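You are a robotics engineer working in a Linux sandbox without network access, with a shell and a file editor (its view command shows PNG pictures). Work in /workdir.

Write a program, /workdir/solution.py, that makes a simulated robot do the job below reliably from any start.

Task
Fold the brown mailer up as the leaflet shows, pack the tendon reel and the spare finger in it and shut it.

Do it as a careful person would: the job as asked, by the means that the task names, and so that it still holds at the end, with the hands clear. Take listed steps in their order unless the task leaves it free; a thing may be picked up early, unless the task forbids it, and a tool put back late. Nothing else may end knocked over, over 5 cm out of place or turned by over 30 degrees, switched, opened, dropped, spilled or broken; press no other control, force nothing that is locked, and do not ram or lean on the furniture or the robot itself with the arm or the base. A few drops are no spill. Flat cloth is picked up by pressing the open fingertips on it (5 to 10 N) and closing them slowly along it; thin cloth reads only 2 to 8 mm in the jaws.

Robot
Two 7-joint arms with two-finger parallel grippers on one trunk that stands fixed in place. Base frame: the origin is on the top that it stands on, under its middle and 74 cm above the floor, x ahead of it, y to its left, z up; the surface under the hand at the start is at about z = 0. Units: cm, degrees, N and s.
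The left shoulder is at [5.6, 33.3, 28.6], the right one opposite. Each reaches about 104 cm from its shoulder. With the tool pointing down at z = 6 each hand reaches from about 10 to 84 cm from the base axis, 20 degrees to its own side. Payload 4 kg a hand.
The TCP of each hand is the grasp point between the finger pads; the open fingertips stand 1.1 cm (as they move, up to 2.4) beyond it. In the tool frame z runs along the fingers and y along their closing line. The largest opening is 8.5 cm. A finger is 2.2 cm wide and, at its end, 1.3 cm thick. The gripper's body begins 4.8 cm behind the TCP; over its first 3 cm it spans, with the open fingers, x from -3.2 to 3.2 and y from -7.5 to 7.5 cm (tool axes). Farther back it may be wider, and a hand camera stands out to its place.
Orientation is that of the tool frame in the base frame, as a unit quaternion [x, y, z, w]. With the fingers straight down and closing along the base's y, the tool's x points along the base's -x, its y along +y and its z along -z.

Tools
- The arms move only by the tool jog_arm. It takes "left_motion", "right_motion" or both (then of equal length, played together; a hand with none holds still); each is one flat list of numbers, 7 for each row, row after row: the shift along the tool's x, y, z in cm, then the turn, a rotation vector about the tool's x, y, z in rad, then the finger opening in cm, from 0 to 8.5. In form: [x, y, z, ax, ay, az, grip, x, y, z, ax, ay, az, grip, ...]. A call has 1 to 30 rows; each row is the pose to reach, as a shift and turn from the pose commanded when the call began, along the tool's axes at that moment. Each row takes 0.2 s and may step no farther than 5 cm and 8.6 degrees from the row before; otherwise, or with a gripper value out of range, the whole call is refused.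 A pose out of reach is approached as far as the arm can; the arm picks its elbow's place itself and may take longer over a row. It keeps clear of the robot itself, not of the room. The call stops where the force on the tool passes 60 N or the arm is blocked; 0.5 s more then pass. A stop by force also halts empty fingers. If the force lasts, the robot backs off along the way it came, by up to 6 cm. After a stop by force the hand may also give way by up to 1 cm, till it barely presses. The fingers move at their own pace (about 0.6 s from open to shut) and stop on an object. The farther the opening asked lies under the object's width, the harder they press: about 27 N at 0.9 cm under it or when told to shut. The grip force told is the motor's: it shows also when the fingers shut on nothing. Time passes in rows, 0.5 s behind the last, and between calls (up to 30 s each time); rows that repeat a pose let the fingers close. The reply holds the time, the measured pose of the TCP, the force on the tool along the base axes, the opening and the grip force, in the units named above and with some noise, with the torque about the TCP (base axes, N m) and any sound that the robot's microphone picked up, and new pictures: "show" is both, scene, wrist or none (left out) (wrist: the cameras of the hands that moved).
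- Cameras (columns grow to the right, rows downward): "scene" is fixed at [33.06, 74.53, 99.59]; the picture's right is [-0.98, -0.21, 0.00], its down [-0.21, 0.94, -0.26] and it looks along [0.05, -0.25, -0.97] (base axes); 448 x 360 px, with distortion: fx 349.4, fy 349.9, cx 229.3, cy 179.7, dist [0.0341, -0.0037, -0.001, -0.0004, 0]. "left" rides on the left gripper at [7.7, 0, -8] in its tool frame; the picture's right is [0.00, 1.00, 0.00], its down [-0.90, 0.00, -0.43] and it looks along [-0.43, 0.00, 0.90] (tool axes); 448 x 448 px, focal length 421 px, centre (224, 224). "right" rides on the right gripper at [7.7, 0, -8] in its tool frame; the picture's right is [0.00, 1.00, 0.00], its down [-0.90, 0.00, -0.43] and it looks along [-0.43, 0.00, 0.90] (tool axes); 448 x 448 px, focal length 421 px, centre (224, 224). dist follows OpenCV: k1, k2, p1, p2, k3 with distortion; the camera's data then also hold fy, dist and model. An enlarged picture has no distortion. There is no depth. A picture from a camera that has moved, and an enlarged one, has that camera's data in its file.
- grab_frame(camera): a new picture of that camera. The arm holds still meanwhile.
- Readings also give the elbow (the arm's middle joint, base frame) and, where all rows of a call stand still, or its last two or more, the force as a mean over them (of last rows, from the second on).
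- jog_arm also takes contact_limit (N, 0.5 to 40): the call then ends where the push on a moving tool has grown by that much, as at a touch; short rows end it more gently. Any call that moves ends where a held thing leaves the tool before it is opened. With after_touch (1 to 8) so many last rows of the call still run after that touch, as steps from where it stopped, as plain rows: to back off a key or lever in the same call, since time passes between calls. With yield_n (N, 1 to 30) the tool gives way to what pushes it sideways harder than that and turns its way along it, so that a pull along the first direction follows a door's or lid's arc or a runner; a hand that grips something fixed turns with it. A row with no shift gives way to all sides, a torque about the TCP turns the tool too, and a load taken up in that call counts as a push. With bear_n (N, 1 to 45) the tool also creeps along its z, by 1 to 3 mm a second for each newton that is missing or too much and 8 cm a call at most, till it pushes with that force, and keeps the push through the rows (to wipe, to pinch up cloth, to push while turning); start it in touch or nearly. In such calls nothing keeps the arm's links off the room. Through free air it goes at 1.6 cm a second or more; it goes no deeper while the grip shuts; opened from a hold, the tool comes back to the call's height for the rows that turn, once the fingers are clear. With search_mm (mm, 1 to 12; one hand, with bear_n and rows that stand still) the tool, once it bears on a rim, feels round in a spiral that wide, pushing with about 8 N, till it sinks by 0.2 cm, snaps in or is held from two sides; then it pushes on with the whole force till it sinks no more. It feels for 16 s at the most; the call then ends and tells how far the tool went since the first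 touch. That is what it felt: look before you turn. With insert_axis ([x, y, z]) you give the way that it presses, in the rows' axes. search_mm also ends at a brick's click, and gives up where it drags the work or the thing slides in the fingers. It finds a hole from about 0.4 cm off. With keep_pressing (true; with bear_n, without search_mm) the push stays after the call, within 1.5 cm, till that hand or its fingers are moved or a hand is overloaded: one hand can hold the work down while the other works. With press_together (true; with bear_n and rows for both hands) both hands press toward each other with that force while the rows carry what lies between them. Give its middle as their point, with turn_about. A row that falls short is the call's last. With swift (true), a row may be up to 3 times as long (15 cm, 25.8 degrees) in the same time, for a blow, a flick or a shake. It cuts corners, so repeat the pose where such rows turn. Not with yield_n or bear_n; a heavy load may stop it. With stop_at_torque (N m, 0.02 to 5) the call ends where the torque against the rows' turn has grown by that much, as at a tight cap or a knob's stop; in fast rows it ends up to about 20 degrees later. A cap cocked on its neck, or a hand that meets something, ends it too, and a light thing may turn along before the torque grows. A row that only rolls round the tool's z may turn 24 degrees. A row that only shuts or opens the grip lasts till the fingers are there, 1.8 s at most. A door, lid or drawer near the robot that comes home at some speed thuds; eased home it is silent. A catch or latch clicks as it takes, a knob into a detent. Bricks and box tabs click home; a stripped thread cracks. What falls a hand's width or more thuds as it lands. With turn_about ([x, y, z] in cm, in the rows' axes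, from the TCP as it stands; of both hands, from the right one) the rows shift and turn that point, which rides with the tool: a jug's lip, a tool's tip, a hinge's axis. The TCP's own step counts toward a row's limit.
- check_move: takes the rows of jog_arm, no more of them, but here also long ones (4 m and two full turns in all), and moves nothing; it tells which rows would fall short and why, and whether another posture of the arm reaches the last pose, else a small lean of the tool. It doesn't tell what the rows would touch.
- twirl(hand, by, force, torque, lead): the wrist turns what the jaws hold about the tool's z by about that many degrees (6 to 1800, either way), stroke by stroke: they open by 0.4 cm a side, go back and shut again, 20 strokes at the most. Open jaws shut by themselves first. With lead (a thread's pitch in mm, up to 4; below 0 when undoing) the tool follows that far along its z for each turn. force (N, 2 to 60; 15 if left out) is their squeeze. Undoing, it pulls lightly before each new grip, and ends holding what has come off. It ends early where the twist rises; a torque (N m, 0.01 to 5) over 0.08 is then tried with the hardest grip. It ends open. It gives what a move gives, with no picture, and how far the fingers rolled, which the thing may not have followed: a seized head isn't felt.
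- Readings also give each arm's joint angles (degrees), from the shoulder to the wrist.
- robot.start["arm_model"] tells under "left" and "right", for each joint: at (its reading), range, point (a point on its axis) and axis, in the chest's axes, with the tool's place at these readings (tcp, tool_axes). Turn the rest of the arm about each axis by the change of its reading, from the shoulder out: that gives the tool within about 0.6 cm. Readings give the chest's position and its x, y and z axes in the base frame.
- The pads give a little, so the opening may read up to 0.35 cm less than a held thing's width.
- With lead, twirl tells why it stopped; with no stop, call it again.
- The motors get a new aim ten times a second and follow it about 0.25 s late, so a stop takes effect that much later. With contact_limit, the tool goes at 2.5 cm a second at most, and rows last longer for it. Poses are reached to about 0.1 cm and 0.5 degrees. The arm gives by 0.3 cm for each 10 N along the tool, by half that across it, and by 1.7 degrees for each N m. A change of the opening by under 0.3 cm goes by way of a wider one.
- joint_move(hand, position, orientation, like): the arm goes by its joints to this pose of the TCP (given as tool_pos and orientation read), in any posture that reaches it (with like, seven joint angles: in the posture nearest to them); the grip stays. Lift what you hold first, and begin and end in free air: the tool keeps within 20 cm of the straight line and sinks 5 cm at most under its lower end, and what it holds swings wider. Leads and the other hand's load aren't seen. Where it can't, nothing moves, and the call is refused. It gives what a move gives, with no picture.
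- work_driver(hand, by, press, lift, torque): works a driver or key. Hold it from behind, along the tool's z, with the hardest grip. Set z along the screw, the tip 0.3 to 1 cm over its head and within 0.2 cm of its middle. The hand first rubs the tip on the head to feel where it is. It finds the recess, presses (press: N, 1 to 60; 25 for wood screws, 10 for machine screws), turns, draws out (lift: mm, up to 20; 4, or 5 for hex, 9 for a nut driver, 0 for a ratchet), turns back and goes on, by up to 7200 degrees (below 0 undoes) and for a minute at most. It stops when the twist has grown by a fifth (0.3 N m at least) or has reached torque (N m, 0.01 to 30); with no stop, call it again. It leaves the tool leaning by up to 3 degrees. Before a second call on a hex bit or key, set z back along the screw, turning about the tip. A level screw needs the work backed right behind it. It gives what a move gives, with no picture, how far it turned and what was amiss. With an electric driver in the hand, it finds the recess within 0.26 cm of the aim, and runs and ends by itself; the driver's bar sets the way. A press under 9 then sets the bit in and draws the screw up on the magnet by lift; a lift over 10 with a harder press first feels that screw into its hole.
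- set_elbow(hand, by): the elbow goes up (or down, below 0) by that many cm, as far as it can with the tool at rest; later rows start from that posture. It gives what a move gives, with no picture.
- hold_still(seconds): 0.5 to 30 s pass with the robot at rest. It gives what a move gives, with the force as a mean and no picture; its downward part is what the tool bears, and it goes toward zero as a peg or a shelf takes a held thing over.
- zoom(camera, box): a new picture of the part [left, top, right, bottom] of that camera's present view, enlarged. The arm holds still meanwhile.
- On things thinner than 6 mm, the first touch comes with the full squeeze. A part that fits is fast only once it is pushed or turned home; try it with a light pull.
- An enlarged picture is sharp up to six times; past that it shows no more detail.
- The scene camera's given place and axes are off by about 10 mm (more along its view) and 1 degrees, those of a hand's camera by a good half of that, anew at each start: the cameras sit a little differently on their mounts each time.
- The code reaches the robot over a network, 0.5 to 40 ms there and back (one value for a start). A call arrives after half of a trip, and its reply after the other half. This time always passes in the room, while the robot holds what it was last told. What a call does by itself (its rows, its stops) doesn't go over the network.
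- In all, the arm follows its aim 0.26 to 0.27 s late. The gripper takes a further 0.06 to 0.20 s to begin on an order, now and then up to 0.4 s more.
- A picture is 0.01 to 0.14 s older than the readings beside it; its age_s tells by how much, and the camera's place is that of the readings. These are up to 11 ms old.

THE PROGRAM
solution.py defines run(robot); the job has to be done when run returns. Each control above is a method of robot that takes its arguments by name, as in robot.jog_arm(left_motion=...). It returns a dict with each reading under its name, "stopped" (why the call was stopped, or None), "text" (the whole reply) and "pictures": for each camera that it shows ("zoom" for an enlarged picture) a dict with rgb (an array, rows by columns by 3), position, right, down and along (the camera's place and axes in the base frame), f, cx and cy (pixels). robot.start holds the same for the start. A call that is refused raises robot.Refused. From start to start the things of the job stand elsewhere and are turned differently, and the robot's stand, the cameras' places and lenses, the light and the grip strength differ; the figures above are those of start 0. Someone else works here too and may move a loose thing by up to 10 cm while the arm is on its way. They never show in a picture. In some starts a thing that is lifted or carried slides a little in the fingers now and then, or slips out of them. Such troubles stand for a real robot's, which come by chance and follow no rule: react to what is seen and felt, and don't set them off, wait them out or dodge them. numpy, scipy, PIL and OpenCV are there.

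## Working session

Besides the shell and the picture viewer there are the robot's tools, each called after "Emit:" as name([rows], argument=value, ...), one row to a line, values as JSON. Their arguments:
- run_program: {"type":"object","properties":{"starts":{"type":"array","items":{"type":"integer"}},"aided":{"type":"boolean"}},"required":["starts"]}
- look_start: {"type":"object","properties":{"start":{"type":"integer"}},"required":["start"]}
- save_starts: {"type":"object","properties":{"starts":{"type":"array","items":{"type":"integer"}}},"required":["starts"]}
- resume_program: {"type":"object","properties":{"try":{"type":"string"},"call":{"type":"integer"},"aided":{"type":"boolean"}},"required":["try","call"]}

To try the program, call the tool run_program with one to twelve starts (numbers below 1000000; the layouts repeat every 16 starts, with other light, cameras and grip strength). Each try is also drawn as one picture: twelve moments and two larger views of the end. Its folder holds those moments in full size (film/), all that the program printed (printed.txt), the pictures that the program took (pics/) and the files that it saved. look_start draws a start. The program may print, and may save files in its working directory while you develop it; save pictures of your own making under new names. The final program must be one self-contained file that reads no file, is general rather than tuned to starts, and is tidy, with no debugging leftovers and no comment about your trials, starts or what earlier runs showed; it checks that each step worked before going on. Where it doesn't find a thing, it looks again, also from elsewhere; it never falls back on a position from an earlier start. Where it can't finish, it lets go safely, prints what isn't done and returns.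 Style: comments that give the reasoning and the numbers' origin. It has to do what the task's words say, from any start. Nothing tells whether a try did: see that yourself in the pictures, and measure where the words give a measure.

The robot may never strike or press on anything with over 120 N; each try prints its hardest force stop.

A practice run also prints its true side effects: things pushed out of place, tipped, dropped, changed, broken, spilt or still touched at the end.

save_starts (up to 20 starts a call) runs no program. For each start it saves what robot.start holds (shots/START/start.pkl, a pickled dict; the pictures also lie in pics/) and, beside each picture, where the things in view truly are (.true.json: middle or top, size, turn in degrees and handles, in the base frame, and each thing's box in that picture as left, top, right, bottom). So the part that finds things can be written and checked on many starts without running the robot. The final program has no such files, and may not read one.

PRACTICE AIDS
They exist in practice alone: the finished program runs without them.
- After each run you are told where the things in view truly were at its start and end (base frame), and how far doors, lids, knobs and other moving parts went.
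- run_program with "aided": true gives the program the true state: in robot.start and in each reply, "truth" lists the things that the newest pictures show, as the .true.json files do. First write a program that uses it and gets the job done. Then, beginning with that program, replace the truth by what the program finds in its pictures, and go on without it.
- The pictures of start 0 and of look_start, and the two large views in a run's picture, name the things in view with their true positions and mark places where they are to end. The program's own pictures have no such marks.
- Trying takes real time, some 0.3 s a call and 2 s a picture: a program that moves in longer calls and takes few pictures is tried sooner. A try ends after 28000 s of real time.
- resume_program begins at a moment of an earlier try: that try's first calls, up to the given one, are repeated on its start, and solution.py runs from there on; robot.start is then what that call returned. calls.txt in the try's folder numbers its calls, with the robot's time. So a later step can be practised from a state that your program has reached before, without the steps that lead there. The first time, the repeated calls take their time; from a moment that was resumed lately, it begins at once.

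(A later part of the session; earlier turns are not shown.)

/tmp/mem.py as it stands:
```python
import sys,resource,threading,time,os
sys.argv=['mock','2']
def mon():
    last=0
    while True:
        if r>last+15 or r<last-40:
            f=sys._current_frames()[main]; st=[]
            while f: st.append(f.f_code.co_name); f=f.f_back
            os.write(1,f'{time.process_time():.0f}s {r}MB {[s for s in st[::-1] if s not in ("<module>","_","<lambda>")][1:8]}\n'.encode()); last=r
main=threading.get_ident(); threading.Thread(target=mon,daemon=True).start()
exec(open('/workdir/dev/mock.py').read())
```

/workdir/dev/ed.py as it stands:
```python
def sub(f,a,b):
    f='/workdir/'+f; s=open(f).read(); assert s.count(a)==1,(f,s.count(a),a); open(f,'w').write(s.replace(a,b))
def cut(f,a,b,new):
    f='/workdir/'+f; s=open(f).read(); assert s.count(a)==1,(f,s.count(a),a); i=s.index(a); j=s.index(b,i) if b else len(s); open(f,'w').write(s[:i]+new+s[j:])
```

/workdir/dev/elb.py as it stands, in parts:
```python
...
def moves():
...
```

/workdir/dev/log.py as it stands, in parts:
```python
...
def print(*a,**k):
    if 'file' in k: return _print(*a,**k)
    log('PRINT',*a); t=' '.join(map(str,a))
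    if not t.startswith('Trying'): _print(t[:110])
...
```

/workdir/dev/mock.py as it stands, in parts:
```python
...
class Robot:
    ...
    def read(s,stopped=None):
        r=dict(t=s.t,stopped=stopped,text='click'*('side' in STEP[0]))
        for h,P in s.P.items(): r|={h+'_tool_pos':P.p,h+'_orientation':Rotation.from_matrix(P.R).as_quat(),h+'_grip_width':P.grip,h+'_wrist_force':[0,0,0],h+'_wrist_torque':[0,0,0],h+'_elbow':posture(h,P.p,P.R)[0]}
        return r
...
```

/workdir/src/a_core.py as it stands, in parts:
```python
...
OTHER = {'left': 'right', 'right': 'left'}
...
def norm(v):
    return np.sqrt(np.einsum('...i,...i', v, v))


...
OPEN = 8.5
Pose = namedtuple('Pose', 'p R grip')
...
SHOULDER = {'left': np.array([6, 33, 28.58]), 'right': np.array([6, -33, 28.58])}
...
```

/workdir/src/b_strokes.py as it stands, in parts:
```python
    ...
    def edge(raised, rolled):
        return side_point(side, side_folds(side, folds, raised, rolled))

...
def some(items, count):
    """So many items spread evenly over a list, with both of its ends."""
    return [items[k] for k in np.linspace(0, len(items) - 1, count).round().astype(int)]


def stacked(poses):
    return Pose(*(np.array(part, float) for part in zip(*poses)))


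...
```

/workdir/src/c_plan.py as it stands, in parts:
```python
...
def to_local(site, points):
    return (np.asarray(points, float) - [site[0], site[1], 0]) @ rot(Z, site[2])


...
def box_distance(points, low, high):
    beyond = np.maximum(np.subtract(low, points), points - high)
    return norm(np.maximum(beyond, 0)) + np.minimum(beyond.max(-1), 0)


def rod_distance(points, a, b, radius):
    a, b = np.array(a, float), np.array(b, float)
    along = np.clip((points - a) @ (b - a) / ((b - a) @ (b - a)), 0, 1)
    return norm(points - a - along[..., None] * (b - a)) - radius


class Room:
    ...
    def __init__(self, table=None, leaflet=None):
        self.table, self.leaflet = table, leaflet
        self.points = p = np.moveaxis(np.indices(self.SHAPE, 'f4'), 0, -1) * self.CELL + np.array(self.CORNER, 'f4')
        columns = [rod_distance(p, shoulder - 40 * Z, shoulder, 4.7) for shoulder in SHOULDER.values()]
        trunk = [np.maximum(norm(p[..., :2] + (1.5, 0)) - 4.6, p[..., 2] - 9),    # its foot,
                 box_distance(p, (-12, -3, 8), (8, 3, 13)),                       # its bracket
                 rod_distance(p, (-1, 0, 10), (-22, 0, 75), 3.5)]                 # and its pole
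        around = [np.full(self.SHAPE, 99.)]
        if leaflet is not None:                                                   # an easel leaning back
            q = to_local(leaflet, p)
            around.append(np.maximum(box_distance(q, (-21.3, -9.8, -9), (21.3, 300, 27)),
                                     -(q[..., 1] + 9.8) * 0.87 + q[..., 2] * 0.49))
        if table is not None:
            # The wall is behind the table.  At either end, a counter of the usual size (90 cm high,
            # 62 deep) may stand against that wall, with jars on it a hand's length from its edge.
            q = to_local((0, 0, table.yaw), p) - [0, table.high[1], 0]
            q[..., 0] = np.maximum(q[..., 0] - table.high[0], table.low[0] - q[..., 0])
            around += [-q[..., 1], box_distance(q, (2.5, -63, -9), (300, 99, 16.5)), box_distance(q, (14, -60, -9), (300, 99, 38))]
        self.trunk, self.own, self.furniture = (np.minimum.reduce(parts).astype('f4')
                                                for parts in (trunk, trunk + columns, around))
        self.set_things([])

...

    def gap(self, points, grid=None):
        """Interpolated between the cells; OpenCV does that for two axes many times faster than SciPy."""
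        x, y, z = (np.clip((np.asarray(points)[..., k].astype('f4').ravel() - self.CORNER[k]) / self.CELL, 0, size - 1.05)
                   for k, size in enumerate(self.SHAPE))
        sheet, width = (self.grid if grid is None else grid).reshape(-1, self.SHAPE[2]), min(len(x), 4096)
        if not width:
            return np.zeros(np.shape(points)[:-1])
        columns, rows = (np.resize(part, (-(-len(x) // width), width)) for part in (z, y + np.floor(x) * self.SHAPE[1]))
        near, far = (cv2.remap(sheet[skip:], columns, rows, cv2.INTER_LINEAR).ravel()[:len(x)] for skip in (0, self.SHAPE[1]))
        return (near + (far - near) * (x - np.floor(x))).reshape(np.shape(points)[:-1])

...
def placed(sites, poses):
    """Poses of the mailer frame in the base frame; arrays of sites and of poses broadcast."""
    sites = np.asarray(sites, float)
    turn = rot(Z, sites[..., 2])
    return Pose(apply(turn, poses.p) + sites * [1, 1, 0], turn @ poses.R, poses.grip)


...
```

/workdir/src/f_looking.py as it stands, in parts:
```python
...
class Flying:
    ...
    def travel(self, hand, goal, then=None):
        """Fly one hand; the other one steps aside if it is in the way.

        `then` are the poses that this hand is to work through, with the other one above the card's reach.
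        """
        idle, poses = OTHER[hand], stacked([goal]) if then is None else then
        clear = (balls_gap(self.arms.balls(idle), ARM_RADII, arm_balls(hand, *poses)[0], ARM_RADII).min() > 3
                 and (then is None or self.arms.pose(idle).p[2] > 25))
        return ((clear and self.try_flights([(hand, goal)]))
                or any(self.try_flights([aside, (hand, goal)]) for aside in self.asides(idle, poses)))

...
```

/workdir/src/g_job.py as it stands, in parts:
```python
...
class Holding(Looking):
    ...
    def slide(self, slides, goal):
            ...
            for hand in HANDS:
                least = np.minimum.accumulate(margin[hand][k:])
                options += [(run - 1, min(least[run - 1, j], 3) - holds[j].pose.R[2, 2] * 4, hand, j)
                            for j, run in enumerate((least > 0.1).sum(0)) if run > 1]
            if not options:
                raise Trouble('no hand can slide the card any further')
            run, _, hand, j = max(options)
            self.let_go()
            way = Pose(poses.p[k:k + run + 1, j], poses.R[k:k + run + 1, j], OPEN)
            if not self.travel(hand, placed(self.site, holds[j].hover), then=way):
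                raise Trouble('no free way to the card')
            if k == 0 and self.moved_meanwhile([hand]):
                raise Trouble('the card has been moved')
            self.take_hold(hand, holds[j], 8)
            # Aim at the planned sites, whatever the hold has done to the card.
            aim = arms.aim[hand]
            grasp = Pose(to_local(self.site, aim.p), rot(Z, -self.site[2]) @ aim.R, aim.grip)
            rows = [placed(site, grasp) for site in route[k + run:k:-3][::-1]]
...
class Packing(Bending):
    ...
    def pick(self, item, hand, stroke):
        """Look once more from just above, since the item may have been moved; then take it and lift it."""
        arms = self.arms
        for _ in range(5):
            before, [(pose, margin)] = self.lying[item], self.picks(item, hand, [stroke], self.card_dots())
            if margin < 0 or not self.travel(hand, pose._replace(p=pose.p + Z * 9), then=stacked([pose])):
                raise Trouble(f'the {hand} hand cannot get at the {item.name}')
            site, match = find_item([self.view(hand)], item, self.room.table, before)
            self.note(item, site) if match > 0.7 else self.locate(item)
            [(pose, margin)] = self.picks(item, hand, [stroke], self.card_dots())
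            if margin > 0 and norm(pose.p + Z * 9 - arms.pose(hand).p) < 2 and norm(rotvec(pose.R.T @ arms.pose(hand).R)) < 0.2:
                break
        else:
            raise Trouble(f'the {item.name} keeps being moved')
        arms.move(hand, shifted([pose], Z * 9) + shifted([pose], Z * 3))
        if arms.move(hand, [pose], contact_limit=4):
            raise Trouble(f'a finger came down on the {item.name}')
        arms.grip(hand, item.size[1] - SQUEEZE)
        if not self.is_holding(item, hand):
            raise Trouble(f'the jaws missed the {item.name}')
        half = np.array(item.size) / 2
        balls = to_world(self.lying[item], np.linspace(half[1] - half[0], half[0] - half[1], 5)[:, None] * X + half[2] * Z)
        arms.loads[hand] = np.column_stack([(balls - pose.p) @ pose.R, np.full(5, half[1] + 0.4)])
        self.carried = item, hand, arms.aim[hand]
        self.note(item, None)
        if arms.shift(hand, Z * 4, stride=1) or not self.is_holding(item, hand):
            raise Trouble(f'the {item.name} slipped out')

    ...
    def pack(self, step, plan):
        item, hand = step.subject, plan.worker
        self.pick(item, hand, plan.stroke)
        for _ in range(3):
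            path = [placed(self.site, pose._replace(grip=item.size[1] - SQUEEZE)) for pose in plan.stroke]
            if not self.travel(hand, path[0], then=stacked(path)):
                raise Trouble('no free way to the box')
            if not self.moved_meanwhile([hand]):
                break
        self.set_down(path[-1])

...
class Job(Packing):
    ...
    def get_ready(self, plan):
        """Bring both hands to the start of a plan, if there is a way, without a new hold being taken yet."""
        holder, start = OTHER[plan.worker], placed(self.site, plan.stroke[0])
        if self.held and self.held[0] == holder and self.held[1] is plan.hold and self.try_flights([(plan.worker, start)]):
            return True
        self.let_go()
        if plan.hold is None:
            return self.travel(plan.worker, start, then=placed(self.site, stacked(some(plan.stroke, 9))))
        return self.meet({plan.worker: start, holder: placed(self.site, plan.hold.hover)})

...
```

```bash
cd /workdir; cat > /tmp/jt.py <<'E'
import pickle,sys,glob,numpy as np
np.set_printoptions(precision=0,suppress=True,linewidth=200)
def load(r):
    f=open(r+'/moves.pkl','rb')
    while True:
        try: yield pickle.load(f)
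        except Exception: return
if len(sys.argv)>2:
    for n,c,k,aim,b,a,st in load(sys.argv[1]):
        h=sys.argv[2]
        if int(sys.argv[3])<=n<=int(sys.argv[4]) and (h+'_motion' in k or k.get('hand')==h): print(n,c[:3],len(k.get(h+'_motion',[]))//7,np.array(a[h+'_tool_pos']),np.array(a[h+'_joint angles']),np.array(a[h+'_elbow']),(st or '')[:30])
else:
    for r in sorted(glob.glob('runs/07[14]_*')):
        try: L=list(load(r))
        except FileNotFoundError: continue
        if not L: continue
        o=[]
        for h in('left','right'):
            J=np.array([a[h+'_joint angles'] for n,c,k,aim,b,a,st in L]); o+=[h[0],J.min(0)[[0,1,2,4]],J.max(0)[[0,2,4]]]
        print(r[5:],*o)
E
python /tmp/jt.py runs/074_start41 left 445 525; python /tmp/jt.py
```

```text
445 jog 30 [35. 52. 12.] [-33.  38.  -8.  97.  11.  72. -36.] [27. 48. 62.] 
446 jog 8 [43. 53. 18.] [-29.  41.  -8.  77.   9.  89. -36.] [30. 47. 60.] 
449 jog 7 [46. 56. 27.] [-42.  24. -18.  85.   7.  73.  -6.] [18. 45. 67.] 
452 jog 6 [46. 48. 36.] [-19.  24. -16.  71.  22.  99. -26.] [22. 39. 67.] 
454 jog 10 [33. 58. 39.] [-43.   7.   1.  84.   0.  88. -47.] [ 9. 37. 70.] 
456 jog 14 [13. 49. 10.] [-93.  36.  24. 135. -38.  61.  57.] [ 4. 58. 62.] 
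457 set 0 [13. 49. 10.] [-101.   35.   13.  134.  -35.   57.   51.] [ 1. 57. 63.] 
463 jog 1 [16. 49.  9.] [-98.  36.  11. 136. -40.  53.  51.] [ 2. 58. 62.] 
464 jog 30 [26. 53. 12.] [-83.  31.   6. 131. -48.  56.  34.] [ 8. 55. 65.] 
465 jog 8 [17. 55. 17.] [-91.  26.  13. 123. -35.  72.  32.] [ 5. 51. 66.] 
468 jog 11 [18. 60. 27.] [-64.   1.   2. 112.  -0.  66.   0.] [ 6. 34. 71.] 
470 jog 8 [ 8. 59. 33.] [-91.   3.  34. 113. -32.  89.  43.] [ 5. 36. 71.] 
472 jog 15 [26. 60. 39.] [-67.   8.   4.  87. -18.  95.  71.] [ 8. 38. 70.] 
475 jog 14 [32. 39. 20.] [ -98.  -40. -106.  128.   13.   46.  -16.] [ 8.  5. 60.] 
476 set 0 [32. 39. 20.] [-146.  -20. -175.  130.   46.   64.  -59.] [17. 23. 68.] 
478 jog 2 [32. 43. 16.] [-141.  -27. -158.  136.   53.   48.  -61.] [20. 20. 66.] 
479 jog 30 [33. 49. 18.] [-175.  -52.  -89.  111.  -49.   97.  106.] [39. 29. 54.] 
480 jog 5 [33. 49. 17.] [-175.  -52.  -89.  112.  -49.   96.  106.] [39. 29. 54.] 
481 jog 5 [33. 49. 19.] [-176.  -50.  -89.  108.  -47.   98.  104.] [39. 29. 55.] 
482 jog 10 [32. 48. 27.] [-150.  -48.  -64.  111.  -42.   94.   63.] [33. 16. 56.] 
483 set 0 [32. 48. 27.] [-140.  -25.  -81.  111.  -26.   75.   37.] [20. 20. 66.] 
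484 set 0 [32. 48. 27.] [-141.  -10.  -98.  111.  -11.   68.   17.] [12. 27. 70.] 
485 set 0 [32. 48. 27.] [-150.   -6. -112.  111.   -6.   66.   11.] [ 9. 29. 70.] 
486 jog 10 [30. 58. 42.] [-170.  -16. -100.   79.  -16.   98.  -23.] [18. 30. 69.] 
487 set 0 [30. 58. 42.] [-173.  -13. -108.   79.  -12.   96.  -26.] [16. 31. 70.] 
488 set 0 [30. 58. 42.] [-173.  -13. -108.   79.  -12.   96.  -26.] [16. 31. 70.] 
489 set 0 [30. 58. 42.] [-173.  -13. -108.   79.  -12.   96.  -26.] [16. 31. 70.] 
491 jog 11 [15. 55. 38.] [-146.  -16.  -35.  106.  -28.   95.  -38.] [16. 26. 69.] 
492 set 0 [15. 55. 38.] [-127.  -14.  -23.  106.  -25.   91.  -44.] [12. 25. 69.] 
494 jog 25 [29. 41. 22.] [-91. -55. -75. 134. -16.  46.  14.] [ 6. -2. 52.] 
495 jog 2 [30. 39. 20.] [-91. -59. -84. 132. -14.  48.  17.] [ 5. -4. 50.] 
496 set 0 [30. 39. 20.] [ -93.  -42. -100.  132.    9.   46.  -12.] [ 6.  4. 59.] 
497 set 0 [30. 39. 20.] [-129.  -20. -156.  133.   41.   60.  -56.] [14. 20. 68.] 
499 jog 2 [30. 43. 16.] [-130.  -27. -145.  138.   48.   44.  -57.] [17. 17. 66.] 
500 jog 30 [30. 49. 18.] [-175.  -52.  -86.  114.  -48.   96.  109.] [39. 29. 54.] 
501 jog 5 [30. 49. 18.] [-175.  -52.  -87.  114.  -47.   96.  109.] [39. 29. 54.] 
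502 jog 5 [31. 50. 22.] [-175.  -44.  -89.  109.  -42.   96.  103.] [36. 29. 58.] 
503 jog 7 [32. 48. 27.] [-152.  -50.  -62.  111.  -43.   96.   66.] [34. 17. 55.] 
504 set 0 [32. 48. 27.] [-142.  -31.  -77.  111.  -30.   79.   44.] [23. 19. 65.] 
505 set 0 [32. 48. 27.] [-147.   -8. -106.  111.   -8.   67.   14.] [10. 28. 70.] 
506 jog 8 [26. 51. 43.] [-150.   29. -146.  103.   29.   85.  -55.] [-12.  41.  66.] 
507 set 0 [26. 51. 43.] [-172.   24. -153.  103.   20.   80.  -41.] [-11.  34.  67.] 
508 set 0 [26. 51. 43.] [-172.   24. -153.  103.   20.   80.  -41.] [-11.  34.  67.] 
509 set 0 [26. 51. 43.] [-172.   24. -153.  103.   20.   80.  -41.] [-11.  34.  67.] 
511 jog 10 [12. 59. 36.] [-165.   62. -128.  109.   26.   80.  -55.] [-30.  41.  49.] 
512 set 0 [12. 59. 36.] [-175.   50. -117.  109.   12.   74.  -35.] [-26.  34.  56.] 
513 set 0 [12. 59. 36.] [-175.   50. -117.  109.   12.   74.  -35.] [-26.  34.  56.] 
514 set 0 [12. 59. 36.] [-175.   50. -117.  109.   12.   74.  -35.] [-26.  34.  56.] 
516 jog 24 [32. 39. 20.] [-127.  -23. -149.  129.   40.   58.  -50.] [15. 18. 67.] 
517 set 0 [32. 39. 20.] [-137.  -21. -162.  129.   43.   61.  -55.] [16. 21. 67.] 
519 jog 2 [32. 44. 16.] [-134.  -29. -148.  135.   49.   45.  -55.] [19. 18. 65.] 
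520 jog 30 [33. 49. 17.] [-175.  -53.  -88.  111.  -50.   97.  105.] [40. 29. 54.] 
521 jog 5 [33. 49. 17.] [-175.  -53.  -89.  111.  -49.   97.  105.] [40. 29. 54.] 
522 jog 5 [33. 49. 19.] [-175.  -51.  -88.  108.  -48.   99.  104.] [39. 29. 54.] 
523 jog 8 [32. 48. 27.] [-151.  -48.  -64.  111.  -42.   94.   63.] [34. 17. 56.] 
524 set 0 [32. 48. 27.] [-141.  -26.  -81.  110.  -27.   76.   38.] [20. 20. 66.] 
525 set 0 [32. 48. 27.] [-143.  -11.  -99.  110.  -12.   68.   18.] [12. 27. 70.] 
071_start16 l [-107.  -24.  -47.  -54.] [17. 45. 62.] r [ 29.  12. -36. -56.] [104.  48.  61.]
071_start17 l [-108.  -15.  -48.  -60.] [33. 64. 58.] r [ 33.  12. -38. -53.] [111.  51.  35.]
071_start19 l [-87. -31. -56. -90.] [32. 52. 54.] r [ 29.   2. -41. -70.] [97. 50. 21.]
071_start20 l [-112.  -52.  -46.  -57.] [122. 161.  43.] r [ 21.  -2. -43. -95.] [138.  58.  91.]
071_start21 l [-46. -26. -32. -54.] [85. 54. 25.] r [ 36.  16. -18. -67.] [90. 46.  3.]
071_start23 l [ -62.  -20.  -34. -100.] [24. 57. 24.] r [ 19.   9. -45. -51.] [109.  44.  34.]
071_start24 l [-96. -28. -32. -46.] [ 4. 40. 18.] r [ 33.  18. -38. -65.] [121.  61.  49.]
071_start25 l [-74. -17. -15. -57.] [ 9. 56.  6.] r [ 49.  18.  -9. -51.] [91. 50.  2.]
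071_start26 l [-54. -29. -34. -45.] [23. 59. 30.] r [ 26.  18. -18. -95.] [91. 44. 22.]
071_start27 l [-93. -28. -67. -56.] [38. 58. 41.] r [ 37.  12. -32. -58.] [95. 47. 34.]
071_start30 l [ 50. -12.  -9. -35.] [115.  45.  39.] r [-69. -22. -31. -20.] [51. 33. 31.]
071_start31 l [-98. -35. -32. -40.] [17. 59. 25.] r [ 30.  18. -32. -54.] [96. 45. 59.]
074_start32 l [-95. -22. -28. -26.] [10. 44. 28.] r [ 50.  18.  -8. -38.] [100.  46.  22.]
074_start33 l [-86. -16. -18. -64.] [ 8. 40. 19.] r [ 34.  16. -42. -57.] [127.  63.  62.]
074_start34 l [-69.  -2. -26. -46.] [ 2. 35. 14.] r [ 30.  18. -34. -39.] [88. 47. 35.]
074_start35 l [-68. -22.  -7. -24.] [-17.  35.  -0.] r [ 46.  18. -11. -37.] [93. 46. 20.]
074_start36 l [-96. -71. -52. -54.] [176. 174.  68.] r [ 29. -12. -37. -66.] [124.  48.  51.]
074_start37 l [ 2.  3. 14. -9.] [20. 39. -1.] r [ 50.  18. -10. -15.] [89. 45.  3.]
074_start38 l [-51. -21.  -2. -40.] [-2. 32.  0.] r [ 40.  18. -23. -40.] [86. 50.  2.]
074_start39 l [-112.  -35.  -40. -101.] [40. 65. 59.] r [  30.   12.  -19. -102.] [131.  59.  18.]
074_start40 l [-88. -25. -40. -62.] [35. 77. 29.] r [ 16.  -2. -41. -55.] [105.  44.  67.]
074_start41 l [-176.  -59. -175.  -87.] [ 8. 57. 53.] r [ 39.  -7. -41. -66.] [118.  55.  53.]
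074_start42 l [-36.  -6.   5. -39.] [31. 44.  5.] r [ 49.  17.  -9. -46.] [100.  46.  26.]
074_start43 l [-85. -45. -41. -53.] [46. 40. 55.] r [ 36. -14. -26. -61.] [105.  55.  38.]
```

```bash
cd /workdir; ./lg runs/074_start43 5 150 | grep -v "^.*> " | awk '/== 6/{s=1} /== 11/{s=0} !s' | sed 's/^ *\([0-9]*s\) c[0-9]*/\1/' | head -75; grep -n "out of reach" runs/07[14]*/log.txt | grep "~" | cut -c1-190 | grep -v start41
```

```text
675s == 5 fold in the right back ear [2502s] [21.2 49.6 -57.4]
702s item spare finger [46.8 53.4 -49.03] 0.94 [0.1 -0.2 0. ]
707s item tendon reel [17.18 43.6 0. ] 0.00 [-14.9 -9.8 -11. ]
711s item tendon reel [63.92 36.46 0. ] 0.16 [29.6 -25.8 -11. ]
715s item tendon reel [47.42 60.68 0. ] 0.40 [18.1 1.1 -11. ]
720s item tendon reel [80.53 27.73 0. ] 0.26 [44.3 -37.5 -11. ]
724s item tendon reel [5.7 42. 0. ] 0.67 [-26.4 -9.2 -11. ]
729s item tendon reel [-5.3 28.39 0. ] 0.00 [-39.8 -20.5 -11. ]
734s item tendon reel [4. 2.9 0. ] 0.33 [-35.6 -47.3 -11. ]
739s item tendon reel [59.4 13.5 0. ] 0.55 [20.8 -47.4 -11. ]
745s item tendon reel [56.45 1.87 0. ] 0.33 [15.7 -58.3 -11. ]
750s item tendon reel [62.1 5.93 0. ] 0.20 [22. -55.4 -11. ]
755s item tendon reel [31.29 -6.49 0. ] 0.09 [-10.6 -61.7 -11. ]
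781s item tendon reel [4.47 0.87 0. ] 0.13 [-35.5 -49.4 -11. ]
785s item tendon reel [36.2 -23.5 0. ] 0.40 [-9. -79.3 -11. ]
792s item tendon reel [23.16 -35.53 0. ] 0.14 [-24.1 -88.7 -11. ]
792s TROUBLE the tendon reel was not found
812s find14 prior [-0.1 0. -0.4] err [0.1 0. -0.3] 0.93/0.04 rbe=-44(-44) 
824s item spare finger [46.92 53.67 -49.85] 0.90 [0. 0.1 -0.8]
829s item tendon reel [17.18 43.6 0. ] 0.00 [-14.9 -9.8 -11. ]
835s item tendon reel [43. 65.15 0. ] 0.33 [14.6 6.4 -11. ]
840s item tendon reel [43.6 53.65 0. ] 0.15 [13. -5. -11.]
845s item tendon reel [39.5 69. 0. ] 0.33 [11.9 10.8 -11. ]
849s item tendon reel [55.85 26.75 0. ] 0.09 [19.9 -33.8 -11. ]
854s item tendon reel [32.9 1.4 0. ] 0.11 [-7.5 -54.3 -11. ]
861s item tendon reel [53.52 10.16 0. ] 0.20 [14.4 -49.6 -11. ]
867s item tendon reel [40.9 -19.65 0. ] 0.40 [-3.7 -76.5 -11. ]
877s item tendon reel [-15.8 20.13 0. ] 0.56 [-51.7 -26.6 -11. ]
883s item tendon reel [-20.3 16.53 0. ] 0.06 [-56.8 -29.3 -11. ]
904s item tendon reel [19. -39.5 0. ] 0.20 [-28.9 -91.8 -11. ]
909s item tendon reel [37.3 -22.6 0. ] 0.35 [-7.8 -78.7 -11. ]
916s item tendon reel [22.95 -35.6 0. ] 0.10 [-24.3 -88.7 -11. ]
916s TROUBLE the tendon reel was not found
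940s find15 prior [0.1 0. -0.3] err [-0.1 0. -0.3] 0.98/0.05 rbe=-45(-44) 
953s item spare finger [46.75 53.69 -48.75] 1.00 [-0.2 0. 0.3]
957s item tendon reel [17.18 43.6 0. ] 0.00 [-14.9 -9.8 -11. ]
962s item tendon reel [46.95 61.25 0. ] 0.12 [17.7 1.8 -11. ]
969s item tendon reel [29.85 57.2 0. ] 0.43 [0.2 1.1 -11. ]
974s item tendon reel [29.7 56. 0. ] 0.66 [-0.2 -0.1 -11. ]
978s item tendon reel [29.57 56.17 0. ] 0.75 [-0.3 0.1 -11. ]
978s slide 39.0 [21.23 49.6 -57.31] [33.23 25.6 62.69]
995s glance16 prior [-0.1 0. -0.3] fit [0. 0. 0.2] 1.00/0.25 free 0.95 
1003s hold right pinch [2.7 -5.1 3.3] lean 30 g 0.23
1027s hold left pinch [4.1 -5.1 3.4] lean 15 g 0.23
1049s find17 prior [0.1 0. 0.4] err [0. 0.1 0.4] 0.97/0.04 
1066s glance18 prior [0. 0.1 0.4] fit [0. 0. 0.8] 0.93/0.09 free 0.93 
1075s hold right pinch [-2.6 -5.1 3.4] lean 15 g 0.23
1075s bend left m 2.2 axis [0.7 0.2 0.6] cam [0.7 -0.4 -0.6] tip [10.5 9.4 3.3]
1097s find19 prior [-0.2 0. 0.4] err [0.1 0.1 0.6] 0.97/0.05 rbe=79(78) 
1346s == 11 pack the tendon reel [4470s] [32.4 25.6 62.7]
1358s item tendon reel [29.57 56.17 0. ] 0.97 [-0.3 0.1 -11. ]
1377s glance27 prior [-0.2 0. -0.3] fit [0. 0.3 -0.5] 0.90/0.06 free 0.86 
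1386s touch True z 2.72 of 2.62 [0.2 0. -0.7] [0.3 0.4 1.5]
1396s item tendon reel [31.5 27.33 0. ] 0.91 [-0.2 0.2 47. ]
1396s in box [0.79 1.53 1.1 ] -110.0
1396s == 12 pack the spare finger [4629s] [32.4 25.6 62.7]
1396s TROUBLE no place where the hands can do it
1438s find28 prior [-0.2 0. -0.3] err [0. 0.1 -0.1] 0.94/0.04 lwt=90(83) liw=90(96) 
1443s item spare finger [46.85 53.7 -48.75] 1.00 [-0.1 0. 0.3]
1443s in box [31.4 -0.16 1. ] -112.0
1443s TROUBLE no place where the hands can do it
1488s find29 prior [0. 0.1 -0.1] err [0. 0. -0.1] 0.94/0.04 lwt=90(83) liw=90(96) 
1493s item spare finger [46.85 53.74 -48.72] 1.00 [-0.1 0.1 0.3]
1493s in box [31.4 -0.16 1. ] -112.0
1493s TROUBLE no place where the hands can do it
1536s find30 prior [0. 0. -0.1] err [-0.1 0. -0.2] 0.93/0.04 lwt=90(83) liw=90(96) 
1543s item spare finger [46.88 53.71 -48.76] 1.00 [-0.1 0.1 0.2]
1543s in box [31.4 -0.16 1. ] -112.0
1543s TROUBLE no place where the hands can do it
1585s find31 prior [-0.1 0. -0.2] err [-0.1 0. -0.1] 0.93/0.04 lwt=90(83) liw=90(96) 
1589s item spare finger [46.88 53.69 -48.63] 1.00 [-0.1 0. 0.4]
1589s in box [31.4 -0.16 1. ] -112.0
1589s TROUBLE no place where the hands can do it
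1632s find32 prior [-0.1 0. -0.1] err [-0.1 0.1 -0.2] 0.92/0.04 lwt=90(83) liw=90(96) 
1637s item spare finger [46.89 53.75 -48.78] 1.00 [-0.1 0.1 0.2]
runs/074_start36/log.txt:35: 500s c157    ~ right hand out of reach, approached as far as the arm can: row 13 (row 13: the arm would meet the other arm; short by 0.5 cm and 0
runs/074_start36/log.txt:121:1258s c384    ~ left hand out of reach, approached as far as the arm can: row 6 (row 6: joint 1 at its end (1 is at the shoulder); short by 1.1 cm
runs/074_start36/log.txt:122:1271s c389    ~ left hand out of reach, approached as far as the arm can: row 2 (row 2: joint 1 at its end (1 is at the shoulder); short by 1.3 cm
runs/074_start36/log.txt:123:1274s c391    ~ left hand out of reach, approached as far as the arm can: row 1 (row 1: joint 1 at its end (1 is at the shoulder); short by 1.1 cm
runs/074_start36/log.txt:125:1285s c396    ~ left hand out of reach, approached as far as the arm can: row 1 (row 1: joint 1 at its end (1 is at the shoulder); short by 0.7 cm
runs/074_start36/log.txt:126:1289s c398    ~ left hand out of reach, approached as far as the arm can: row 1 (row 1: joint 1 at its end (1 is at the shoulder); short by 0.8 cm
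runs/074_start36/log.txt:127:1300s c402    ~ left hand out of reach, approached as far as the arm can: row 4 (row 4: joint 1 at its end (1 is at the shoulder); short by 0.8 cm
runs/074_start36/log.txt:128:1303s c404    ~ left hand out of reach, approached as far as the arm can: row 1 (row 1: joint 1 at its end (1 is at the shoulder); short by 1.7 cm
runs/074_start36/log.txt:130:1314s c409    ~ left hand out of reach, approached as far as the arm can: row 1 (row 1: joint 1 at its end (1 is at the shoulder); short by 1.4 cm
runs/074_start36/log.txt:131:1318s c411    ~ left hand out of reach, approached as far as the arm can: row 1 (row 1: joint 1 at its end (1 is at the shoulder); short by 1.3 cm
runs/074_start36/log.txt:133:1336s c417    ~ left hand out of reach, approached as far as the arm can: row 11 (row 11: joint 1 at its end (1 is at the shoulder); short by 2.1 
runs/074_start36/log.txt:134:1344s c419    ~ left hand out of reach, approached as far as the arm can: row 1 (row 1: joint 1 at its end (1 is at the shoulder); short by 2.4 cm
runs/074_start36/log.txt:135:1349s c421    ~ left hand out of reach, approached as far as the arm can: row 1 (row 1: joint 1 at its end (1 is at the shoulder); short by 2.4 cm
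```

```bash
cd /workdir; cp -r src /tmp/src_074; cat dev/ed.py; cat > /tmp/e1.py <<'E'
exec(open('/workdir/dev/ed.py').read())
sub('f_looking',"""        idle, poses = OTHER[hand], stacked([goal]) if then is None else then
""","""        idle, poses = OTHER[hand], stacked([goal] if then is None else some(then, min(len(then), 12)))
""")
sub('g_job',"""            way = Pose(poses.p[k:k + run + 1, j], poses.R[k:k + run + 1, j], OPEN)
""","""            way = [Pose(poses.p[i, j], poses.R[i, j], OPEN) for i in range(k, k + run + 1)]
""")
sub('g_job',"then=stacked([pose])):\n                raise","then=[pose]):\n                raise")
sub('g_job',"then=stacked([pose])):\n                self","then=[pose]):\n                self")
sub('g_job',"then=stacked(path))","then=path)")
sub('g_job',"then=placed(self.site, stacked(some(plan.stroke, 9))))","then=[placed(self.site, pose) for pose in plan.stroke])")
cut('c_plan',"        self.points = p = np.moveaxis","    def gap(self, points",'''        slabs = [self.distances(self.cells(slice(k, k + 8))) for k in range(0, self.SHAPE[0], 8)]
        self.trunk, self.own, self.furniture = (np.concatenate(parts, dtype='f4') for parts in zip(*slabs))
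        self.set_things([])

    def cells(self, along_x=slice(None), along_z=slice(None)):
        x, y, z = (corner + self.CELL * np.arange(size) for corner, size in zip(self.CORNER, self.SHAPE))
        return np.stack(np.meshgrid(x[along_x], y, z[along_z], indexing='ij'), -1)

    def distances(self, p):
        """To the trunk, to the trunk and the arms' columns, and to the furniture."""
        table, leaflet = self.table, self.leaflet
        columns = [rod_distance(p, shoulder - 40 * Z, shoulder, 4.7) for shoulder in SHOULDER.values()]
        trunk = [np.maximum(norm(p[..., :2] + (1.5, 0)) - 4.6, p[..., 2] - 9),    # its foot,
                 box_distance(p, (-12, -3, 8), (8, 3, 13)),                       # its bracket
                 rod_distance(p, (-1, 0, 10), (-22, 0, 75), 3.5)]                 # and its pole
        around = [np.full(p.shape[:-1], 99.)]
        if leaflet is not None:                                                   # an easel leaning back
            q = to_local(leaflet, p)
            around.append(np.maximum(box_distance(q, (-21.3, -9.8, -9), (21.3, 300, 27)),
                                     -(q[..., 1] + 9.8) * 0.87 + q[..., 2] * 0.49))
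        if table is not None:
            # The wall is behind the table.  At either end, a counter of the usual size (90 cm high,
            # 62 deep) may stand against that wall, with jars on it a hand's length from its edge.
            q = to_local((0, 0, table.yaw), p) - [0, table.high[1], 0]
            q[..., 0] = np.maximum(q[..., 0] - table.high[0], table.low[0] - q[..., 0])
            around += [-q[..., 1], box_distance(q, (2.5, -63, -9), (300, 99, 16.5)), box_distance(q, (14, -60, -9), (300, 99, 38))]
        return [np.minimum.reduce(parts) for parts in (trunk, trunk + columns, around)]

    def set_things(self, things):
        self.around = self.furniture.copy()
        for thing in things:
            q = to_local(thing.site, self.cells(along_z=slice(12)))
            half = np.array(thing.size) / 2
            near = box_distance(q, -half * [1, 1, 9], half * [1, 1, 2])
            self.around[:, :, :12] = np.minimum(self.around[:, :, :12], near)
        self.grid = np.minimum(self.own, self.around)

''')
E
python /tmp/e1.py; grep -n "room.points\|\.points" src/*.py dev/*.py | head; (for s in 12 13; do OMP_NUM_THREADS=1 timeout 500 python dev/mock.py $s; done > /tmp/m1.txt 2>&1 &) ; sed -i "s/'mock','2'/'mock',sys.argv[1]/" /tmp/mem.py; OMP_NUM_THREADS=1 timeout 200 python /tmp/mem.py 14 | tail -20; cat /tmp/m1.txt
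```

```text
def sub(f,a,b):
    f='/workdir/'+f; s=open(f).read(); assert s.count(a)==1,(f,s.count(a),a); open(f,'w').write(s.replace(a,b))
def cut(f,a,b,new):
    f='/workdir/'+f; s=open(f).read(); assert s.count(a)==1,(f,s.count(a),a); i=s.index(a); j=s.index(b,i) if b else len(s); open(f,'w').write(s[:i]+new+s[j:])
src/c_plan.py:37:        self.points = p = np.moveaxis(np.indices(self.SHAPE, 'f4'), 0, -1) * self.CELL + np.array(self.CORNER, 'f4')
src/c_plan.py:60:            q = to_local(thing.site, self.points[:, :, :12])
dev/sol_070.py:913:        self.points = p = self.CORNER + np.moveaxis(np.indices(self.SHAPE, 'f4'), 0, -1) * self.CELL
dev/sol_070.py:935:            q = to_local(thing.site, self.points[:, :, :12])
dev/sol_071.py:935:        self.points = p = self.CORNER + np.moveaxis(np.indices(self.SHAPE, 'f4'), 0, -1) * self.CELL
dev/sol_071.py:958:            q = to_local(thing.site, self.points[:, :, :12])
dev/sol_074.py:959:        self.points = p = np.moveaxis(np.indices(self.SHAPE, 'f4'), 0, -1) * self.CELL + np.array(self.CORNER, 'f4')
dev/sol_074.py:982:            q = to_local(thing.site, self.points[:, :, :12])
58s 951MB ['run', 'do', 'attempt', 'choose', 'reposition', 'slide', 'travel']
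58s 805MB ['run', 'do', 'attempt', 'choose', 'reposition', 'slide', 'travel']
58s 899MB ['run', 'do', 'attempt', 'choose', 'reposition', 'slide', 'travel']
58s 741MB ['run', 'do', 'attempt', 'choose', 'reposition', 'slide', 'travel']
58s 264MB ['run', 'do', 'attempt', 'choose', 'reposition', 'slide', 'travel']
79s 286MB ['run', 'do', 'attempt', 'choose', 'reposition', 'slide', 'travel']
80s 326MB ['run', 'do', 'attempt', 'choose', 'reposition', 'slide', 'travel']
80s 264MB ['run', 'do', 'attempt', 'choose', 'reposition', 'slide', 'travel']
90s 296MB ['run', 'do', 'attempt', 'choose', 'reposition', 'slide', 'travel']
90s 318MB ['run', 'do', 'attempt', 'choose', 'reposition', 'slide', 'travel']
90s 349MB ['run', 'do', 'attempt', 'choose', 'reposition', 'slide', 'travel']
90s 371MB ['run', 'do', 'attempt', 'choose', 'reposition', 'slide', 'travel']
90s 393MB ['run', 'do', 'attempt', 'choose', 'reposition', 'slide', 'travel']
90s 415MB ['run', 'do', 'attempt', 'choose', 'reposition', 'slide', 'travel']
90s 432MB ['run', 'do', 'attempt', 'choose', 'reposition', 'slide', 'travel']
90s 451MB ['run', 'do', 'attempt', 'choose', 'reposition', 'slide', 'travel']
90s 475MB ['run', 'do', 'attempt', 'choose', 'reposition', 'slide', 'travel']
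90s 497MB ['run', 'do', 'attempt', 'choose', 'reposition', 'slide', 'travel']
90s 453MB ['run', 'do', 'attempt', 'choose', 'reposition', 'slide', 'travel']
90s 264MB ['run', 'do', 'attempt', 'choose', 'reposition', 'slide', 'travel']
Giving up: it failed time and again. Not done: pack the spare finger; bend the left lid wing; bend the right l
12    160s cpu, sim 722s, calls 324
Traceback (most recent call last):
  File "/tmp/e1.py", line 2, in <module>
    sub('f_looking',"""        idle, poses = OTHER[hand], stacked([goal]) if then is None else then
    ~~~^^^^^^^^^^^^^^^^^^^^^^^^^^^^^^^^^^^^^^^^^^^^^^^^^^^^^^^^^^^^^^^^^^^^^^^^^^^^^^^^^^^^^^^^^^^^
    ""","""        idle, poses = OTHER[hand], stacked([goal] if then is None else some(then, min(len(then), 12)))
    ^^^^^^^^^^^^^^^^^^^^^^^^^^^^^^^^^^^^^^^^^^^^^^^^^^^^^^^^^^^^^^^^^^^^^^^^^^^^^^^^^^^^^^^^^^^^^^^^^^^^^^^^^^^^^
    """)
    ^^^^
  File "<string>", line 2, in sub
FileNotFoundError: [Errno 2] No such file or directory: '/workdir/f_looking'
```

```bash
cd /workdir; ls; wc -l src/*; cat /tmp/m1.txt; tail -5 /tmp/mock/12/log.txt /tmp/mock/13/log.txt /tmp/mock/14/log.txt; ps aux | grep python | head; cat /tmp/e1.py
```

```text
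__pycache__
build
dev
geo.py
lg
mk
ortho.py
pics
rs
runs
sheet
shots
solution.py
src
start0
t.py
tab.py
v
   305 src/a_core.py
   617 src/b_strokes.py
   405 src/c_plan.py
   130 src/d_arms.py
   423 src/e_views.py
   231 src/f_looking.py
   525 src/g_job.py
  2636 total
Giving up: it failed time and again. Not done: pack the spare finger; bend the left lid wing; bend the right l
12    160s cpu, sim 722s, calls 324
agent     1780  0.0  0.0   7696  3272 ?        S    01:15   0:00 timeout 500 python dev/mock.py 13
agent     1804  0.0  0.0   4320  2668 ?        S    01:16   0:00 grep python
exec(open('/workdir/dev/ed.py').read())
sub('f_looking',"""        idle, poses = OTHER[hand], stacked([goal]) if then is None else then
""","""        idle, poses = OTHER[hand], stacked([goal] if then is None else some(then, min(len(then), 12)))
""")
sub('g_job',"""            way = Pose(poses.p[k:k + run + 1, j], poses.R[k:k + run + 1, j], OPEN)
""","""            way = [Pose(poses.p[i, j], poses.R[i, j], OPEN) for i in range(k, k + run + 1)]
""")
sub('g_job',"then=stacked([pose])):\n                raise","then=[pose]):\n                raise")
sub('g_job',"then=stacked([pose])):\n                self","then=[pose]):\n                self")
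sub('g_job',"then=stacked(path))","then=path)")
sub('g_job',"then=placed(self.site, stacked(some(plan.stroke, 9))))","then=[placed(self.site, pose) for pose in plan.stroke])")
cut('c_plan',"        self.points = p = np.moveaxis","    def gap(self, points",'''        slabs = [self.distances(self.cells(slice(k, k + 8))) for k in range(0, self.SHAPE[0], 8)]
        self.trunk, self.own, self.furniture = (np.concatenate(parts, dtype='f4') for parts in zip(*slabs))
        self.set_things([])

    def cells(self, along_x=slice(None), along_z=slice(None)):
        x, y, z = (corner + self.CELL * np.arange(size) for corner, size in zip(self.CORNER, self.SHAPE))
        return np.stack(np.meshgrid(x[along_x], y, z[along_z], indexing='ij'), -1)

    def distances(self, p):
        """To the trunk, to the trunk and the arms' columns, and to the furniture."""
        table, leaflet = self.table, self.leaflet
        columns = [rod_distance(p, shoulder - 40 * Z, shoulder, 4.7) for shoulder in SHOULDER.values()]
        trunk = [np.maximum(norm(p[..., :2] + (1.5, 0)) - 4.6, p[..., 2] - 9),    # its foot,
                 box_distance(p, (-12, -3, 8), (8, 3, 13)),                       # its bracket
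                 rod_distance(p, (-1, 0, 10), (-22, 0, 75), 3.5)]                 # and its pole
        around = [np.full(p.shape[:-1], 99.)]
        if leaflet is not None:                                                   # an easel leaning back
            q = to_local(leaflet, p)
            around.append(np.maximum(box_distance(q, (-21.3, -9.8, -9), (21.3, 300, 27)),
                                     -(q[..., 1] + 9.8) * 0.87 + q[..., 2] * 0.49))
        if table is not None:
            # The wall is behind the table.  At either end, a counter of the usual size (90 cm high,
            # 62 deep) may stand against that wall, with jars on it a hand's length from its edge.
            q = to_local((0, 0, table.yaw), p) - [0, table.high[1], 0]
            q[..., 0] = np.maximum(q[..., 0] - table.high[0], table.low[0] - q[..., 0])
            around += [-q[..., 1], box_distance(q, (2.5, -63, -9), (300, 99, 16.5)), box_distance(q, (14, -60, -9), (300, 99, 38))]
        return [np.minimum.reduce(parts) for parts in (trunk, trunk + columns, around)]

    def set_things(self, things):
        self.around = self.furniture.copy()
        for thing in things:
            q = to_local(thing.site, self.cells(along_z=slice(12)))
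            half = np.array(thing.size) / 2
            near = box_distance(q, -half * [1, 1, 9], half * [1, 1, 2])
            self.around[:, :, :12] = np.minimum(self.around[:, :, :12], near)
        self.grid = np.minimum(self.own, self.around)

''')tail: option used in invalid context -- 5
```

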